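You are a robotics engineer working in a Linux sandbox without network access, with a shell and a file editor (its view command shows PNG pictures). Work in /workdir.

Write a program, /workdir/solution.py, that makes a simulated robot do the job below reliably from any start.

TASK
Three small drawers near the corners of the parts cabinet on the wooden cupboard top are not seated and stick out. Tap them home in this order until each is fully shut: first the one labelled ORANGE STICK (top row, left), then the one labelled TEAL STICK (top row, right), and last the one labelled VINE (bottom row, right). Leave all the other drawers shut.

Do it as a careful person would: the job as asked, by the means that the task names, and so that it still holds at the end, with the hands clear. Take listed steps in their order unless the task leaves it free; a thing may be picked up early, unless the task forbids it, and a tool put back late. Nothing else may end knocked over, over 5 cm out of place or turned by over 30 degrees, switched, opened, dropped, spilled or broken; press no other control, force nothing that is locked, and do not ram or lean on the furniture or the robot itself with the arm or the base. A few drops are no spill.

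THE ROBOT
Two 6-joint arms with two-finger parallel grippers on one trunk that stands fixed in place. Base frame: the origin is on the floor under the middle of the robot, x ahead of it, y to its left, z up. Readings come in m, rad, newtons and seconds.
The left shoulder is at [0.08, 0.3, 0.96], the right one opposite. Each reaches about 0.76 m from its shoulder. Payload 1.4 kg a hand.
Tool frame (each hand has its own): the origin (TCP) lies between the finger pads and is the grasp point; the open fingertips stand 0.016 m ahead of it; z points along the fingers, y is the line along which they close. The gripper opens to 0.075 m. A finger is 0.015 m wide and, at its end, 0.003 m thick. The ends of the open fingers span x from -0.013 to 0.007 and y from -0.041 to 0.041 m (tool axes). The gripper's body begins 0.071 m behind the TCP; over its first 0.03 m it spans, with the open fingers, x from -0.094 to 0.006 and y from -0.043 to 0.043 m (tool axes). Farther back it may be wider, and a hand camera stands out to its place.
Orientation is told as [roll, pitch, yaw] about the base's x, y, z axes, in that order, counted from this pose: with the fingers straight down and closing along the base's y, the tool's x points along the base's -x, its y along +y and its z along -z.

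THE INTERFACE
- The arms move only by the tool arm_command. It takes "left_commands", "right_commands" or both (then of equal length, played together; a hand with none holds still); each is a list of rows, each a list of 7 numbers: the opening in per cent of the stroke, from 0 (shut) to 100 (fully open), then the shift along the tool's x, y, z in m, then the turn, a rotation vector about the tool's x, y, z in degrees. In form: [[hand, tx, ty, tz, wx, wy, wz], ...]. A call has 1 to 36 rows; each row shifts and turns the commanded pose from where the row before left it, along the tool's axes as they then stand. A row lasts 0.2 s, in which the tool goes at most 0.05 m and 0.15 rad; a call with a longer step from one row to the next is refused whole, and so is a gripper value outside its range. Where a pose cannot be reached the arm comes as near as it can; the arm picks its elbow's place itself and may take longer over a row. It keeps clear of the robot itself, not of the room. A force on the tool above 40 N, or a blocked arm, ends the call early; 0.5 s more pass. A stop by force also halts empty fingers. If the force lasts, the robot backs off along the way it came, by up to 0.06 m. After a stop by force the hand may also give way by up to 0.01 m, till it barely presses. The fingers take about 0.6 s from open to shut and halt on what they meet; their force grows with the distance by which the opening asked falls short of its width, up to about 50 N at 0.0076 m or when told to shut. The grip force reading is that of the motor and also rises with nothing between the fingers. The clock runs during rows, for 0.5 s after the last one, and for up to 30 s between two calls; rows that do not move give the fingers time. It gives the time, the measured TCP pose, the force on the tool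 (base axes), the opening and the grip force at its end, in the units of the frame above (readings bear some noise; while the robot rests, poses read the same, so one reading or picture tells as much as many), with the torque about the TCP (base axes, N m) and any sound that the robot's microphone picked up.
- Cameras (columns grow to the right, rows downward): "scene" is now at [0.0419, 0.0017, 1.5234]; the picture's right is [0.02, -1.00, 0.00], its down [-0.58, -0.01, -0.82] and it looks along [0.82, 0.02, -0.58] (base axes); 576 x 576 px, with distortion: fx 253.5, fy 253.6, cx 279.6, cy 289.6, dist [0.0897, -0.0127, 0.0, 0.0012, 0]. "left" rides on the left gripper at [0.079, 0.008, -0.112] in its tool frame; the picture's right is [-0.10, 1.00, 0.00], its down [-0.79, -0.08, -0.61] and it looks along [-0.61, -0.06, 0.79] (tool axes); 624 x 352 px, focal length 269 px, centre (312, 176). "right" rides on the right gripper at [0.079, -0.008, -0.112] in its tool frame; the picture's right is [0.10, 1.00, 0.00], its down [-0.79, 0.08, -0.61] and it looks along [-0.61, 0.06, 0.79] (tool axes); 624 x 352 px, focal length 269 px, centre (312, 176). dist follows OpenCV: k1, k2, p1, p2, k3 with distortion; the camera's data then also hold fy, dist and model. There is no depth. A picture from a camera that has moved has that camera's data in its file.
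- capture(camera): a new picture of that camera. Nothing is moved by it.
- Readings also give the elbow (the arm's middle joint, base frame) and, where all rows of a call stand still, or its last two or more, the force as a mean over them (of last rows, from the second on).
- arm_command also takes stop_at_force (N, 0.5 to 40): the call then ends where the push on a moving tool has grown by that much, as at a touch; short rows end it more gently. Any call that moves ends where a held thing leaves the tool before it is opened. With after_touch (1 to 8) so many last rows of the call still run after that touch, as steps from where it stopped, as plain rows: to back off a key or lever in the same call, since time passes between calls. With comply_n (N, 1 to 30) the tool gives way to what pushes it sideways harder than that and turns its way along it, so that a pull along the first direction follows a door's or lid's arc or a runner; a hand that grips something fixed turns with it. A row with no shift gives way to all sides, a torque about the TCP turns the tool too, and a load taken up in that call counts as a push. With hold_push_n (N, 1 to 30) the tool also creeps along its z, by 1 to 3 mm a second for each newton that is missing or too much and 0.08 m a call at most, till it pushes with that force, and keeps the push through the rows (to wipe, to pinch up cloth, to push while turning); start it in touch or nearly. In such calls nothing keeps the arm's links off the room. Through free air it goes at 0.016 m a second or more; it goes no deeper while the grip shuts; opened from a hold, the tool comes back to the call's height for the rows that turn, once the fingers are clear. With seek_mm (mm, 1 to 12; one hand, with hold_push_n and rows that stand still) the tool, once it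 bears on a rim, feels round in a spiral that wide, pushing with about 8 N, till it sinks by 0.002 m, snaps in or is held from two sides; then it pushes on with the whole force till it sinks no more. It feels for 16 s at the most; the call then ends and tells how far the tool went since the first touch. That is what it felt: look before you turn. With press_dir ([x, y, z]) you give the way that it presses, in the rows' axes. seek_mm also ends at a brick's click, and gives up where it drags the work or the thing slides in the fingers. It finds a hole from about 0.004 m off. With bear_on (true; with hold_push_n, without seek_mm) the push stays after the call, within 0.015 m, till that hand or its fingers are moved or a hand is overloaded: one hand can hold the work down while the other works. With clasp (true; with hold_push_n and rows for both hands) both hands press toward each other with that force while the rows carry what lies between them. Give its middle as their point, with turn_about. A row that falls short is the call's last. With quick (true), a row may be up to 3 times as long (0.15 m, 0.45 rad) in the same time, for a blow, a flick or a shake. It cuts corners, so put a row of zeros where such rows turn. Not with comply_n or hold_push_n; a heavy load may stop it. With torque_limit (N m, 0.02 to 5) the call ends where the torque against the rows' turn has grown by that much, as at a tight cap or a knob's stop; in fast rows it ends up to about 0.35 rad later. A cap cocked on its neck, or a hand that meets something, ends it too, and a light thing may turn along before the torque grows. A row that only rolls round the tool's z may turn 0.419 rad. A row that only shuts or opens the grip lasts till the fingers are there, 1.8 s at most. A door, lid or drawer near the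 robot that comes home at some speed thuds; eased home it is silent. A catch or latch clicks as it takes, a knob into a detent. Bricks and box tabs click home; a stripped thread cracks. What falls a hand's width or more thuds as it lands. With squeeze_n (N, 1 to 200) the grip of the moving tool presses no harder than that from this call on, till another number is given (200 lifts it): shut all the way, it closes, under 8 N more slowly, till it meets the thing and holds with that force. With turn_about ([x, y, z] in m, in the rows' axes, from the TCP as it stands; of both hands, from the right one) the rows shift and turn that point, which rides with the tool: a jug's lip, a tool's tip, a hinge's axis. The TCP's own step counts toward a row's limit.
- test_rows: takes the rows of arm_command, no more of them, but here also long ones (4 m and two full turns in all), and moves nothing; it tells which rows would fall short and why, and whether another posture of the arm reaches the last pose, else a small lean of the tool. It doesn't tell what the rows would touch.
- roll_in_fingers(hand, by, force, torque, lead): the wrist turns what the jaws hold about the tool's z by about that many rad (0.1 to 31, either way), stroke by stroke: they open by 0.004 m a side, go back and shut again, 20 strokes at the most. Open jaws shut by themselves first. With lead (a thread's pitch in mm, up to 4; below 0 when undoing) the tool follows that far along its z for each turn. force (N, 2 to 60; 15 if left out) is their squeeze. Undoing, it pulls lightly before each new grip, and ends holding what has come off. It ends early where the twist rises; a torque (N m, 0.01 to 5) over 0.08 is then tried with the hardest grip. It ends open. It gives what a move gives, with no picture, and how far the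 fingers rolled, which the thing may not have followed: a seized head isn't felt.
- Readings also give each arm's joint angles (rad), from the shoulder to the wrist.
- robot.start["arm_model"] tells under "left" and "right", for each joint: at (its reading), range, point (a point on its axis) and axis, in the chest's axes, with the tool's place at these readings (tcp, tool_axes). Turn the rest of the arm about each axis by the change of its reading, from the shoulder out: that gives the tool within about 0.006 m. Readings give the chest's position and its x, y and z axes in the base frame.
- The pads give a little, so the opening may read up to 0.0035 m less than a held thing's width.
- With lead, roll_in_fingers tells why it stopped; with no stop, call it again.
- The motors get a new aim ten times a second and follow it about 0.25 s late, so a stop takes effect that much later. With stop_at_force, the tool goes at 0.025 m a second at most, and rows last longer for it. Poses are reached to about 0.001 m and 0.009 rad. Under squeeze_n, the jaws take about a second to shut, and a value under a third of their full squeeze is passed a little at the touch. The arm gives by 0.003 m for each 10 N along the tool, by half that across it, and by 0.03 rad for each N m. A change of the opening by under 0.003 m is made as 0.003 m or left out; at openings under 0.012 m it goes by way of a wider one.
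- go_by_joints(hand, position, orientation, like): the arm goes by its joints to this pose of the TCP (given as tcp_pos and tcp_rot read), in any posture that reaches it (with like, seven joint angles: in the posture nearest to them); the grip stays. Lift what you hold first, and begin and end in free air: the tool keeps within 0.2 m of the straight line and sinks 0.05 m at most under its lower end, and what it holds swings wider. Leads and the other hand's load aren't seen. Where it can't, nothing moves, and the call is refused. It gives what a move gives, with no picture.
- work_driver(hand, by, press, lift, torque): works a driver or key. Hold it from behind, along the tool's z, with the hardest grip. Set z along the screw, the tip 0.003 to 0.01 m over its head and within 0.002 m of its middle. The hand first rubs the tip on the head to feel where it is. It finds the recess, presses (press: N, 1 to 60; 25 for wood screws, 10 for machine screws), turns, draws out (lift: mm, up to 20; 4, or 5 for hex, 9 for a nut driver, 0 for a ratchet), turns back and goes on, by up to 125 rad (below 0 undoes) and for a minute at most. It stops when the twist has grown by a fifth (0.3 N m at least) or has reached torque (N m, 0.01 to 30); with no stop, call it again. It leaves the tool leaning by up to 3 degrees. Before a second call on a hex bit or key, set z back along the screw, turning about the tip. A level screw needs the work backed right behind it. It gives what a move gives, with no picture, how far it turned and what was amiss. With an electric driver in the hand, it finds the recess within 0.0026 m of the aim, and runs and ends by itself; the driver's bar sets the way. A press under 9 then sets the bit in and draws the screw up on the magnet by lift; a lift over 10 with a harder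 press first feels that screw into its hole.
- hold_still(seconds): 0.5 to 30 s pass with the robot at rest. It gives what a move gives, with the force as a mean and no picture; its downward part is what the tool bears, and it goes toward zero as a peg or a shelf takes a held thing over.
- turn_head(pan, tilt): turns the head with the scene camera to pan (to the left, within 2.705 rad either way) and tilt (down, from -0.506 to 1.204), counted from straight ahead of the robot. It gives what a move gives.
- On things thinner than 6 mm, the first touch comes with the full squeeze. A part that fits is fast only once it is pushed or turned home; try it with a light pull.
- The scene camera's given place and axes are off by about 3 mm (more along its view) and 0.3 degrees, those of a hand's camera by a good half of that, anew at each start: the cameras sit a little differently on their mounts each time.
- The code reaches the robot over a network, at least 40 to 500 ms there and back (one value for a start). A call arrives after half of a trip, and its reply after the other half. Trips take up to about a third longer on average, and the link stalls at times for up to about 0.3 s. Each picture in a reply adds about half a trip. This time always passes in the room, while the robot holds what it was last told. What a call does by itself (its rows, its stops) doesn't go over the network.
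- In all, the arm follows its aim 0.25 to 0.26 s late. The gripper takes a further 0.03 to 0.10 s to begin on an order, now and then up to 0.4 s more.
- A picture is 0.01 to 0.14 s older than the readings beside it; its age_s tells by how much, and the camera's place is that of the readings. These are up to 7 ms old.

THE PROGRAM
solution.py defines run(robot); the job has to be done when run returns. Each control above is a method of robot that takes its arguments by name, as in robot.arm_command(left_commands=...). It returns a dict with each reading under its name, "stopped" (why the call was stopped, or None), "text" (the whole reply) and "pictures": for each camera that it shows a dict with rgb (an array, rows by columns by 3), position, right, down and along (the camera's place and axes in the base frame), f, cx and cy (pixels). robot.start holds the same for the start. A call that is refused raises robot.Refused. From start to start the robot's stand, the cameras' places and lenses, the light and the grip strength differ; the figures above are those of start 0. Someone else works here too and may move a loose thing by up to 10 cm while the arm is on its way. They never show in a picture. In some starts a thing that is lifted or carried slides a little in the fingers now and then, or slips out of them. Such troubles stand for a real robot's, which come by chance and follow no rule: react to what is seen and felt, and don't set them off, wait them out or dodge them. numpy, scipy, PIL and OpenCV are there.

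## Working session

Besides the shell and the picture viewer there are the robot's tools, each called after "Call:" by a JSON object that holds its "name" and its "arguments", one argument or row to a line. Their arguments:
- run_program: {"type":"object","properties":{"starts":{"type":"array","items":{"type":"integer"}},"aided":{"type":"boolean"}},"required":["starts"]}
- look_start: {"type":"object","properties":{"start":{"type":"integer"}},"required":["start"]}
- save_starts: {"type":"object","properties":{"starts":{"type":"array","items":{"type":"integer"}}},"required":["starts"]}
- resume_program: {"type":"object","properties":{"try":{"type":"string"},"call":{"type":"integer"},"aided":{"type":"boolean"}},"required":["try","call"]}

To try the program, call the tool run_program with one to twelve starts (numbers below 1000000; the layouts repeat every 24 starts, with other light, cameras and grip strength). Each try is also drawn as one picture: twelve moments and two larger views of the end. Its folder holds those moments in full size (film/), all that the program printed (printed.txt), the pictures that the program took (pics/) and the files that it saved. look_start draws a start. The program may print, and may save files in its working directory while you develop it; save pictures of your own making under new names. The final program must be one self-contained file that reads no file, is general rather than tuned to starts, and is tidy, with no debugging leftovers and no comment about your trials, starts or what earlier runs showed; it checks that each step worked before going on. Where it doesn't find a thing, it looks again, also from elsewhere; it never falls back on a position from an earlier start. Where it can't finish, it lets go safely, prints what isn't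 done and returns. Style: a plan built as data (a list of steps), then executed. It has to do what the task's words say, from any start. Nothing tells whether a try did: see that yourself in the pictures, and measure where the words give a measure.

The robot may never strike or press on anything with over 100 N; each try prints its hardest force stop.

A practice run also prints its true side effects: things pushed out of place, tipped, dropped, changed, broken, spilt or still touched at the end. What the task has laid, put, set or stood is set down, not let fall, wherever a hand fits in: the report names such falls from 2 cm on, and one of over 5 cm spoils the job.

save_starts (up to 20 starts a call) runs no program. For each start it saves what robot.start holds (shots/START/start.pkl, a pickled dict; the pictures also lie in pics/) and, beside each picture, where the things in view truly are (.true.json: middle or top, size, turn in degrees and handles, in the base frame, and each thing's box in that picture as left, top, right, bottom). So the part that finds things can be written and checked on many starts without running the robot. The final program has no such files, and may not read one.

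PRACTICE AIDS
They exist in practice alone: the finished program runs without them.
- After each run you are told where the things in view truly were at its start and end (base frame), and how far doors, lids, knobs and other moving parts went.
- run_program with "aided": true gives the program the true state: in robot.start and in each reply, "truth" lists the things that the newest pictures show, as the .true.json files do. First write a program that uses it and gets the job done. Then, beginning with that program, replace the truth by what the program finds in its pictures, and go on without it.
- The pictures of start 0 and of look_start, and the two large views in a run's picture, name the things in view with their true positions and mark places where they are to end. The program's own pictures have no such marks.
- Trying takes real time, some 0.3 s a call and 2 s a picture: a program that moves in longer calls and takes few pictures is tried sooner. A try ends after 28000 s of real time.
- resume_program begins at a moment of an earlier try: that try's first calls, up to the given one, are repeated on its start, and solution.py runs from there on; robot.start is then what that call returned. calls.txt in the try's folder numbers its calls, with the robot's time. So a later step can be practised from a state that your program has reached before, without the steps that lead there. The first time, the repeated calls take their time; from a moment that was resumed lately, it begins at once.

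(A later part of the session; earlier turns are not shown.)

```bash
cd /workdir && cat solution.py
```

```text
"""Taps the three unseated drawers of the parts cabinet home with the shut fingertips.

The head camera finds the cabinet's grid of fronts and sees which of them stick out. The hand's
own camera then finds the grid again, so that the aim does not rest on the arm's calibration,
reads the label, and after the tap measures whether the front lies flush with its neighbours.
"""
from dataclasses import dataclass

import cv2
import numpy as np
from PIL import Image, ImageDraw, ImageFont
from scipy.ndimage import map_coordinates
from scipy.optimize import least_squares
from scipy.spatial.transform import Rotation

# The cabinet. Lengths are in metres; a cell is (row, column), counted from the top left.
ROWS, COLUMNS = 4, 6
TOP, BOTTOM = 0, ROWS - 1
CELLS = [(row, column) for row in range(ROWS) for column in range(COLUMNS)]
PITCH = np.array([0.1807, 0.099])
FRONT = PITCH - 0.007
TAP_HEIGHT = 0.021  # over a front's middle: between the handle and the upper edge

# The hand.
FINGERS_DOWN = np.diag([-1.0, 1, -1])  # the tool's axes at zero roll, pitch and yaw
FINGERTIP = 0.016  # ahead of the TCP
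LOOK_DISTANCE = 0.195  # of the fingertips from the shut fronts
CLEARANCE = 0.075  # of the fingertips from a front, so that they stand off its handle
EASE_FROM = 0.012  # short of home, from where a drawer is moved slowly
OVERTRAVEL = 0.04  # aimed beyond home, as the arm gives under load
TAP_FORCES = (20, 29, 38)  # newtons; a firmer tap follows only if the one before was too light
TAP_TILT = {TOP: 2, BOTTOM: 20}  # degrees below level
LOOK_TILT = {TOP: 12, BOTTOM: 22}

# Places to look from: the head's (pan, tilt), and the hand's offset from a front
# (toward the cabinet's end, toward its middle row).
HEAD_VIEWS = [(0.0, 0.62), (0.0, 0.45), (0.25, 0.55), (-0.25, 0.55)]
HAND_VIEWS = [(0.055, 0.099), (0.03, 0.12), (0.075, 0.08)]

# What counts as found, and as shut: by the hand's camera, by touch and by the head camera.
MIN_EDGES = 50
MIN_LABEL_MATCH = 0.58
FLUSH_SEEN, FLUSH_FELT, FLUSH_FROM_AFAR = 0.0015, 0.008, 0.01


@dataclass(frozen=True)
class Drawer:
    label: str
    row: int
    side: str

    def corner(self):
        """The cells in its half of its row."""
        first = 0 if self.side == "left" else COLUMNS // 2
        return [(self.row, first + column) for column in range(COLUMNS // 2)]


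DRAWERS = ORANGE_STICK, TEAL_STICK, VINE = (
    Drawer("ORANGE STICK", TOP, "left"),
    Drawer("TEAL STICK", TOP, "right"),
    Drawer("VINE", BOTTOM, "right"),
)

PLAN = [
    ("survey",),
    ("rest", "left"),
    ("tap_home", ORANGE_STICK),
    ("rest", "left"),
    ("rest", "right"),
    ("tap_home", TEAL_STICK),
    ("tap_home", VINE),
    ("rest", "right"),
    ("inspect",),
]


class Failure(Exception):
    """A step could not be done."""


# Seeing

class View:
    """A grey picture that can be sampled at points of the base frame."""

    def __init__(self, picture):
        self.grey = cv2.cvtColor(np.ascontiguousarray(picture["rgb"]), cv2.COLOR_RGB2GRAY).astype(np.float32)
        self.bright = np.percentile(self.grey, 80)
        self.position = np.array(picture["position"], float)
        self.axes = np.array([picture[name] for name in ("right", "down", "along")], float)
        self.focal = np.array([picture["f"], picture.get("fy", picture["f"])])
        self.centre = np.array([picture["cx"], picture["cy"]])
        self.dist = np.array(picture.get("dist", np.zeros(5)), float)

    def sample(self, points):
        """The grey values at these points, NaN where they lie outside the picture."""
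        local = (points - self.position) @ self.axes.T
        depth = np.maximum(local[..., 2], 1e-3)
        x, y = local[..., 0] / depth, local[..., 1] / depth
        k1, k2, p1, p2, k3 = self.dist
        r2 = x * x + y * y
        radial = 1 + r2 * (k1 + r2 * (k2 + r2 * k3))
        u = self.centre[0] + self.focal[0] * (x * radial + 2 * p1 * x * y + p2 * (r2 + 2 * x * x))
        v = self.centre[1] + self.focal[1] * (y * radial + 2 * p2 * x * y + p1 * (r2 + 2 * y * y))
        grey = map_coordinates(self.grey, [v - 0.5, u - 0.5], order=1, cval=np.nan)
        return np.where(r2 < 4, grey, np.nan)


@dataclass
class Cabinet:
    """The plane of the shut fronts: its middle, and as columns its axes right, down and inward."""
    middle: np.ndarray
    axes: np.ndarray

    def point(self, right, down, out=0.0):
        return self.middle + np.stack(np.broadcast_arrays(right, down, -out), axis=-1) @ self.axes.T

    def local(self, point):
        return (point - self.middle) @ self.axes

    def shifted(self, right, down, out=0.0):
        return Cabinet(self.point(right, down, out), self.axes)

    def turned(self, rotation_vector, pivot):
        turn = Rotation.from_rotvec(rotation_vector).as_matrix()
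        return Cabinet(pivot + turn @ (self.middle - pivot), turn @ self.axes)


@dataclass
class Fit:
    cabinet: Cabinet
    support: int  # the number of edge points that agree with it
    proud: float  # how far the watched front stands out; NaN if its edges don't tell


def cell_middle(cell):
    """The middle of a front as (right, down) from the cabinet's middle."""
    return (np.array([cell[1], cell[0]]) - [(COLUMNS - 1) / 2, (ROWS - 1) / 2]) * PITCH


def correlation(picture, pattern, noise):
    """Normalised correlation at each place; where the picture varies by less than the noise it is low."""
    pattern = pattern - pattern.mean()
    window = np.ones_like(pattern) / pattern.size
    mean, mean_square = (cv2.matchTemplate(values, window, cv2.TM_CCORR) for values in (picture, picture ** 2))
    spread = np.sqrt(np.maximum(mean_square - mean ** 2, noise ** 2))
    return cv2.matchTemplate(picture, pattern, cv2.TM_CCORR) / (pattern.size * pattern.std() * spread)


def match_grid(view, guesses, slack, grain):
    """Slides each guess within its plane; gives the one whose grid best fits the dark grooves."""
    half = np.round(PITCH * [COLUMNS, ROWS] / 2 / grain).astype(int)
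    lines = []
    for axis, count in enumerate((COLUMNS, ROWS)):
        along = np.arange(-half[axis], half[axis] + 1) * grain
        gaps = (np.arange(1, count) - count / 2) * PITCH[axis]
        lines.append(np.exp(-0.5 * ((along[:, None] - gaps) / 0.004) ** 2).sum(axis=1))
    pattern = np.maximum(lines[0][None, :], lines[1][:, None]).astype(np.float32)
    right, down = np.meshgrid(*(np.arange(-n, n + 1) * grain for n in half + round(slack / grain)))
    brush = np.ones((2 * round(0.012 / grain) + 1,) * 2, np.uint8)
    matches = []
    for guess in guesses:
        flat = np.nan_to_num(view.sample(guess.point(right, down))).astype(np.float32)
        filled = cv2.morphologyEx(flat, cv2.MORPH_CLOSE, brush)
        grooves = (filled - flat) / (filled + 30)
        _, score, _, (i, j) = cv2.minMaxLoc(correlation(grooves, pattern, 0.02))
        at = (j + half[1], i + half[0])
        matches.append((score, guess.shifted(right[at], down[at])))
    return max(matches, key=lambda match: match[0])[1]


def edge_shift(view, cabinet, spot, axis, sign, reach):
    """How far beyond this spot a light front gives way to a dark groove; None if it doesn't."""
    across = np.arange(-reach - 0.004, reach + 0.0041, 0.0005)
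    offsets = np.meshgrid(sign * across, np.linspace(-0.006, 0.006, 7))
    profile = view.sample(cabinet.point(spot[0] + offsets[axis], spot[1] + offsets[1 - axis])).mean(axis=0)
    light, dark = profile[:4].mean(), profile.min()
    if not (dark < 0.55 * light and light > 0.5 * view.bright):
        return None
    level = (light + dark) / 2
    k = int(np.argmax(profile < level))
    if k < 4:
        return None
    shift = np.interp(level, profile[[k, k - 1]], across[[k, k - 1]])
    return shift if abs(shift) <= reach else None


def front_edges(view, cabinet, cells, reach):
    """Points on the fronts' edges, a row each: cell, axis, sign, nominal place, line of sight."""
    found = []
    for cell in cells:
        for axis, sign in ((0, -1), (0, 1), (1, -1), (1, 1)):
            for station in np.linspace(-0.32, 0.32, 5):
                spot = cell_middle(cell)
                spot[axis] += sign * FRONT[axis] / 2
                spot[1 - axis] += station * FRONT[1 - axis]
                shift = edge_shift(view, cabinet, spot, axis, sign, reach)
                if shift is not None:
                    nominal = spot[axis]
                    spot[axis] += sign * shift
                    found.append((*cell, axis, sign, nominal, *(cabinet.point(*spot) - view.position)))
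    return np.array(found).reshape(-1, 8)


def fit_edges(view, guess, cells, reach, watched=None):
    """Fits the cabinet's pose, its grooves' width and the watched front's depth to the edges."""
    edges = front_edges(view, guess, cells, reach)
    if len(edges) < MIN_EDGES / 2:
        return Fit(guess, 0, np.nan)
    axis, sign, nominal, rays = edges[:, 2].astype(int), edges[:, 3], edges[:, 4], edges[:, 5:]
    own = np.array([tuple(cell) == watched for cell in edges[:, :2]])

    def placed(unknowns):
        return guess.turned(unknowns[3:6], guess.middle).shifted(*unknowns[:3])

    def misfit(unknowns):
        cabinet, widening, proud = placed(unknowns), unknowns[6:8], unknowns[8]
        eye, way = cabinet.local(view.position), rays @ cabinet.axes
        hits = eye + way * ((-proud * own - eye[2]) / way[:, 2])[:, None]
        errors = hits[np.arange(len(hits)), axis] - nominal - sign * widening[axis]
        return np.r_[errors, 0.02 * unknowns[:6], 0.01 * proud]

    best = least_squares(misfit, np.zeros(9), loss="cauchy", f_scale=0.0007, x_scale=0.01)
    agrees = np.abs(best.fun[:len(edges)]) < 0.001
    # Only the side edge that is turned away from the camera shows a front's depth truly.
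    turned_away = own & (axis == 0) & (sign * (nominal - guess.local(view.position)[0]) > 0)
    proud = best.x[8] if (agrees & turned_away).sum() >= 3 else np.nan
    return Fit(placed(best.x), int(agrees.sum()), proud)


def refine(view, guess, cells):
    """The cabinet fitted to the edges near the guess, or None if too few of them agree."""
    for reach in (0.008, 0.006, 0.006, 0.004):
        fit = fit_edges(view, guess, cells, reach)
        guess = fit.cabinet
    return fit.cabinet if fit.support >= MIN_EDGES else None


def search_from_afar(view):
    """The cabinet, anywhere in front of the robot; or None."""
    facing = Cabinet(np.array([0, 0, 1.1]), np.array([[0.0, 0, 1], [-1, 0, 0], [0, -1, 0]]))
    guesses = [facing.shifted(0, 0, -ahead).turned([0, 0, yaw], np.array([ahead, 0, 0]))
               for yaw in np.radians(np.arange(-8, 9, 4)) for ahead in np.arange(0.5, 0.85, 0.012)]
    return refine(view, match_grid(view, guesses, 0.35, 0.004), CELLS)


def search_from_near(view, guess, cell):
    """The places where a hand's camera may be seeing the cabinet; there can be two, as rows look alike.

    The search allows for the arm's readings being some degrees off, about a point back along the arm.
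    """
    pivot = guess.point(*cell_middle(cell), 0.45)
    leans = np.radians(np.arange(-6, 7, 3))
    guesses = [guess.turned([roll, pitch, 0], pivot).shifted(0, 0, out)
               for roll in leans for pitch in leans for out in np.arange(-0.032, 0.033, 0.008)]
    rough = match_grid(view, guesses, 0.036, 0.003)
    fits = [refine(view, rough.shifted(0, rows * PITCH[1]), neighbours(cell)) for rows in (-1, 0, 1)]
    return [cabinet for cabinet in fits if cabinet and apart(cabinet, guess, cell) < PITCH[1]]


def track(view, known, cell):
    """The cabinet, close to where the same hand saw it before; or None."""
    guesses = [known.shifted(0, 0, out) for out in np.arange(-0.012, 0.013, 0.003)]
    cabinet = refine(view, match_grid(view, guesses, 0.02, 0.002), neighbours(cell))
    return cabinet if cabinet and apart(cabinet, known, cell) < 0.025 else None


def apart(one, other, cell):
    return np.linalg.norm(one.point(*cell_middle(cell)) - other.point(*cell_middle(cell)))


def neighbours(cell):
    return [other for other in CELLS if abs(other[1] - cell[1]) <= 2 and other != cell]


def sticks_out(view, cabinet, cell):
    """Seen from above: how far the dark inside of a drawer reaches out to the rim of its front."""
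    right, down = cell_middle(cell)
    outs = np.arange(0, 0.16, 0.001)
    across = right + np.linspace(-0.3, 0.3, 25) * FRONT[0]
    rim = np.percentile(view.sample(cabinet.point(across, down - FRONT[1] / 2, outs[:, None])), 30, axis=1)
    row = view.sample(cabinet.point(np.linspace(-0.5, 0.5, 60), down + np.linspace(-0.04, 0.04, 9)[:, None]))
    return outs[np.argmax(rim > 0.55 * np.nanpercentile(row, 70))]


def strokes(picture):
    """Keeps the letters' upright strokes; drops the shading and the label's long edges."""
    return cv2.GaussianBlur(picture, (0, 0), 1) - cv2.GaussianBlur(picture, (0, 0), sigmaX=6, sigmaY=1)


def word_match(label, word, grain):
    """The best correlation of the word, printed in any likely size, with a part of the label."""
    sheet = Image.new("L", (80 * len(word), 100))
    ImageDraw.Draw(sheet).text((10, 10), word, fill=255, font=ImageFont.load_default(64), stroke_width=2)
    ink = np.array(sheet.crop(sheet.getbbox()), np.float32)
    scores = []
    for height in np.arange(0.007, 0.0151, 0.001) / grain:
        for stretch in np.arange(0.8, 1.25, 0.03):
            size = round(height * stretch * ink.shape[1] / ink.shape[0]), round(height)
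            pattern = strokes(-np.pad(cv2.resize(ink, size, interpolation=cv2.INTER_AREA), ((2, 2), (4, 4))))
            scores.append(correlation(label, pattern, 2).max())
    return max(scores)


def label_match(view, cabinet, cell, out, text):
    """How well the upper half of a front shows every word of the text, up to 1."""
    grain = 0.0005
    right, down = np.meshgrid(np.arange(-0.065, 0.065, grain), np.arange(-0.04, 0, grain))
    flat = view.sample(cabinet.shifted(*cell_middle(cell), out).point(right, down))
    label = strokes(np.nan_to_num(flat).astype(np.float32))
    return min(word_match(label, word, grain) for word in text.split())


# Moving

class Hand:
    """One arm, moved by its fingertips, with the fingers shut."""

    def __init__(self, robot, side):
        self.robot, self.side = robot, side
        self.outward = -1 if side == "left" else 1  # along the cabinet's right
        self.read(robot.start)
        lean = Rotation.from_euler("y", -30, degrees=True).as_matrix()
        self.rest_pose = self.tip + [0, 0, 0.11], lean @ FINGERS_DOWN

    def read(self, reply):
        self.axes = Rotation.from_euler("xyz", reply[f"{self.side}_tcp_rot"]).as_matrix() @ FINGERS_DOWN
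        self.tip = np.array(reply[f"{self.side}_tcp_pos"]) + FINGERTIP * self.axes[:, 2]

    def pointing(self, cabinet, tilt):
        """Tool axes that point at the cabinet, with the camera on the outer side, clear of the handles."""
        along = np.array([0, np.sin(np.radians(tilt)), np.cos(np.radians(tilt))])
        camera = np.array([self.outward, 0, 0])
        return cabinet.axes @ np.column_stack([camera, np.cross(along, camera), along])

    def follow(self, waypoints, **options):
        """Goes through (tip, axes, longest step) waypoints; tells whether something stopped the hand."""
        tip, axes, rows = self.tip, self.axes, []
        for goal, goal_axes, stride in waypoints:
            shift = goal - tip - FINGERTIP * (goal_axes[:, 2] - axes[:, 2])
            turn = Rotation.from_matrix(axes.T @ goal_axes).as_rotvec()
            count = int(max(np.linalg.norm(shift) / stride, np.linalg.norm(turn) / 0.12)) + 1
            for _ in range(count):
                rows.append(np.r_[0, axes.T @ shift / count, np.degrees(turn / count)].tolist())
                axes = axes @ Rotation.from_rotvec(turn / count).as_matrix()
            tip = goal
        for first in range(0, len(rows), 36):
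            reply = self.robot.arm_command(**{f"{self.side}_commands": rows[first:first + 36]}, **options)
            self.read(reply)
            if reply["stopped"]:
                return True
        return False

    def go(self, tip, axes):
        """A move through free air that has to arrive."""
        for _ in range(3):
            if self.follow([(tip, axes, 0.025)]):
                raise Failure(f"the {self.side} hand was stopped on its way")
            skew = Rotation.from_matrix(self.axes.T @ axes).magnitude()
            if np.linalg.norm(self.tip - tip) < 0.02 and skew < 0.08:
                return
        raise Failure(f"the {self.side} hand cannot reach its place")

    def back_off(self, cabinet, distance):
        """Draws straight back to this distance, rising a little so that the arm doesn't sag onto a handle."""
        way = distance + cabinet.local(self.tip)[2]
        if way > 0.02:
            here = Cabinet(self.tip, cabinet.axes)
            self.follow([(here.point(0, -0.008, 0.02), self.axes, 0.005),
                         (here.point(0, -0.015, way), self.axes, 0.02)])

    def look(self):
        self.robot.hold_still(seconds=0.5)
        return View(self.robot.capture(camera=self.side)["pictures"][self.side])


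# The job

class Job:
    def __init__(self, robot):
        self.robot = robot
        self.hands = {side: Hand(robot, side) for side in ("left", "right")}
        self.cabinet = None
        self.out = {}  # how far each cell's drawer sticks out
        self.home = set()

    def head_views(self, first):
        """The picture of this reply, then one for each further turn of the head."""
        yield View(first["pictures"]["scene"])
        for pan, tilt in HEAD_VIEWS:
            self.robot.turn_head(pan=pan, tilt=tilt)
            yield View(self.robot.capture(camera="scene")["pictures"]["scene"])

    def survey(self, reply=None):
        """Finds the cabinet with the head camera and measures how far its drawers stick out."""
        for view in self.head_views(reply or self.robot.start):
            cabinet = search_from_afar(view)
            if cabinet is not None:
                self.cabinet = cabinet
                self.out = {cell: sticks_out(view, cabinet, cell) for drawer in DRAWERS for cell in drawer.corner()}
                return
        raise Failure("the cabinet is not to be seen")

    def hand_views(self, hand, cabinet, cell):
        """Looks at a front from one place after another."""
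        right, down = cell_middle(cell)
        distance = max(LOOK_DISTANCE, self.out[cell] + CLEARANCE + 0.04)
        axes = hand.pointing(cabinet, LOOK_TILT[cell[0]])
        for aside, toward_middle in HAND_VIEWS:
            aim = cabinet.point(right + hand.outward * aside, down - np.sign(down) * toward_middle)
            hand.go(aim - axes[:, 2] * distance / (axes[:, 2] @ cabinet.axes[:, 2]), axes)
            yield hand.look()

    def find(self, hand, drawer):
        """Reads the labels in the drawer's corner, beginning with the front that sticks out most."""
        for cell in sorted(drawer.corner(), key=self.out.get, reverse=True):
            for view in self.hand_views(hand, self.cabinet, cell):
                places = search_from_near(view, self.cabinet, cell)
                matches = [label_match(view, place, cell, self.out[cell], drawer.label) for place in places]
                if max(matches, default=0) > MIN_LABEL_MATCH:
                    return places[np.argmax(matches)], cell
        raise Failure(f"no drawer labelled {drawer.label} is to be seen")

    def tap(self, hand, cabinet, cell, force):
        """Slides the drawer in and eases it against its stop; gives how far out the fingertips ended."""
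        right, down = cell_middle(cell) - [0, TAP_HEIGHT]
        start = self.out[cell] + CLEARANCE
        hand.go(cabinet.point(right, down, start), hand.pointing(cabinet, TAP_TILT[cell[0]]))
        cabinet = track(hand.look(), cabinet, cell) or cabinet
        axes = hand.pointing(cabinet, TAP_TILT[cell[0]])
        way = [(start - 0.02, 0.02), (EASE_FROM, 0.03), (-OVERTRAVEL, 0.002)]
        hand.follow([(cabinet.point(right, down, out), axes, stride) for out, stride in way], stop_at_force=force)
        felt = -cabinet.local(hand.tip)[2]
        hand.back_off(cabinet, start)
        return felt

    def is_flush(self, hand, cabinet, cell):
        """Whether the hand's camera shows the front level with its neighbours."""
        for view in self.hand_views(hand, cabinet, cell):
            seen = track(view, cabinet, cell)
            if seen is not None:
                proud = fit_edges(view, seen, neighbours(cell) + [cell], 0.006, watched=cell).proud
                if not np.isnan(proud):
                    return proud < FLUSH_SEEN
        return False

    def tap_home(self, drawer):
        """Taps until the front is seen flush; after the firmest tap, touch alone may tell."""
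        hand = self.hands[drawer.side]
        cabinet, cell = self.find(hand, drawer)
        for force in TAP_FORCES:
            felt = self.tap(hand, cabinet, cell, force)
            if self.is_flush(hand, cabinet, cell):
                break
        else:
            if felt > FLUSH_FELT:
                raise Failure(f"{drawer.label} sticks {felt * 1000:.0f} mm short of home")
        self.home.add(drawer)

    def rest(self, side):
        """Parks a hand before the cupboard's edge, out of the head camera's way."""
        hand = self.hands[side]
        if self.cabinet is not None:
            hand.back_off(self.cabinet, LOOK_DISTANCE - 0.03)
        hand.go(*hand.rest_pose)

    def inspect(self):
        """With the hands clear, sees that all three are still home, and taps again any that is not."""
        self.survey(self.robot.capture(camera="scene"))
        for drawer in DRAWERS:
            if max(self.out[cell] for cell in drawer.corner()) > FLUSH_FROM_AFAR:
                self.home.discard(drawer)
                self.tap_home(drawer)
                self.rest(drawer.side)

    def give_up(self, reason):
        for side in self.hands:
            try:
                self.rest(side)
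            except (Failure, self.robot.Refused) as trouble:
                print(f"The {side} hand is not back at rest: {trouble}.")
        undone = [drawer.label for drawer in DRAWERS if drawer not in self.home]
        print(f"Stopped: {reason}. Not done: {', '.join(undone) or 'the last check'}.")


def run(robot):
    job = Job(robot)
    try:
        for action, *arguments in PLAN:
            getattr(job, action)(*arguments)
    except (Failure, robot.Refused) as reason:
        job.give_up(reason)
    else:
        print("All three drawers are home.")
```

View /workdir/runs/012_start24000/film.png

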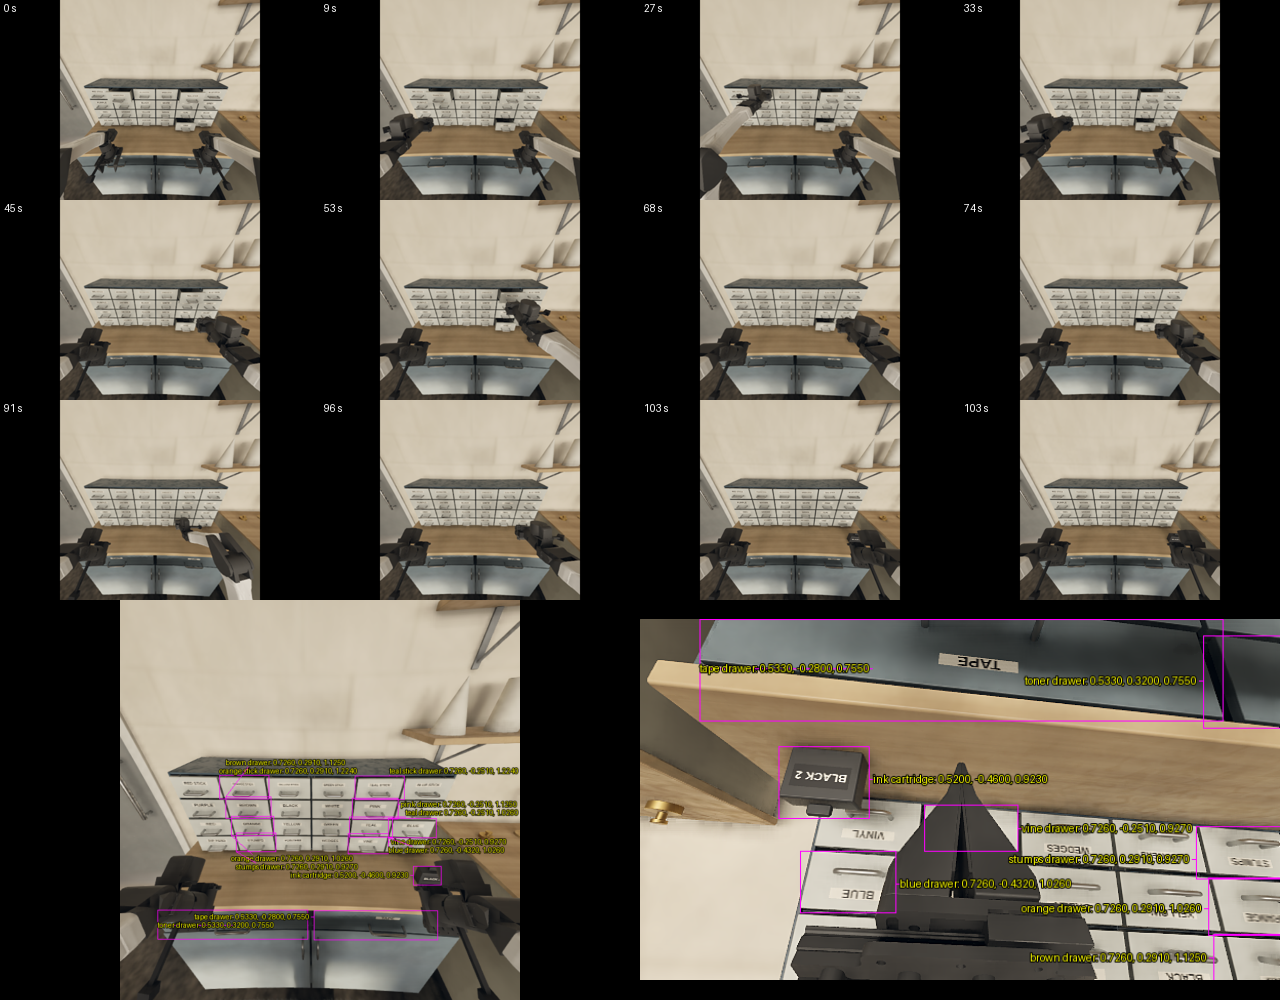

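```bash
cd /workdir && for d in runs/012_*; do cmp -s solution.py $d/solution.py && echo -n "same " || echo -n "DIFF "; echo "$d: $(cat $d/printed.txt | tr '\n' ' ')"; done
```

```text
same runs/012_start24000: All three drawers are home. 
same runs/012_start24001: All three drawers are home. 
same runs/012_start24003: All three drawers are home. 
same runs/012_start24005: All three drawers are home. 
same runs/012_start24006: All three drawers are home. 
same runs/012_start24009: All three drawers are home. 
same runs/012_start24011: All three drawers are home. 
same runs/012_start24012: All three drawers are home. 
same runs/012_start24013: All three drawers are home. 
same runs/012_start24016: All three drawers are home. 
same runs/012_start24019: All three drawers are home. 
same runs/012_start24023: All three drawers are home. 
```

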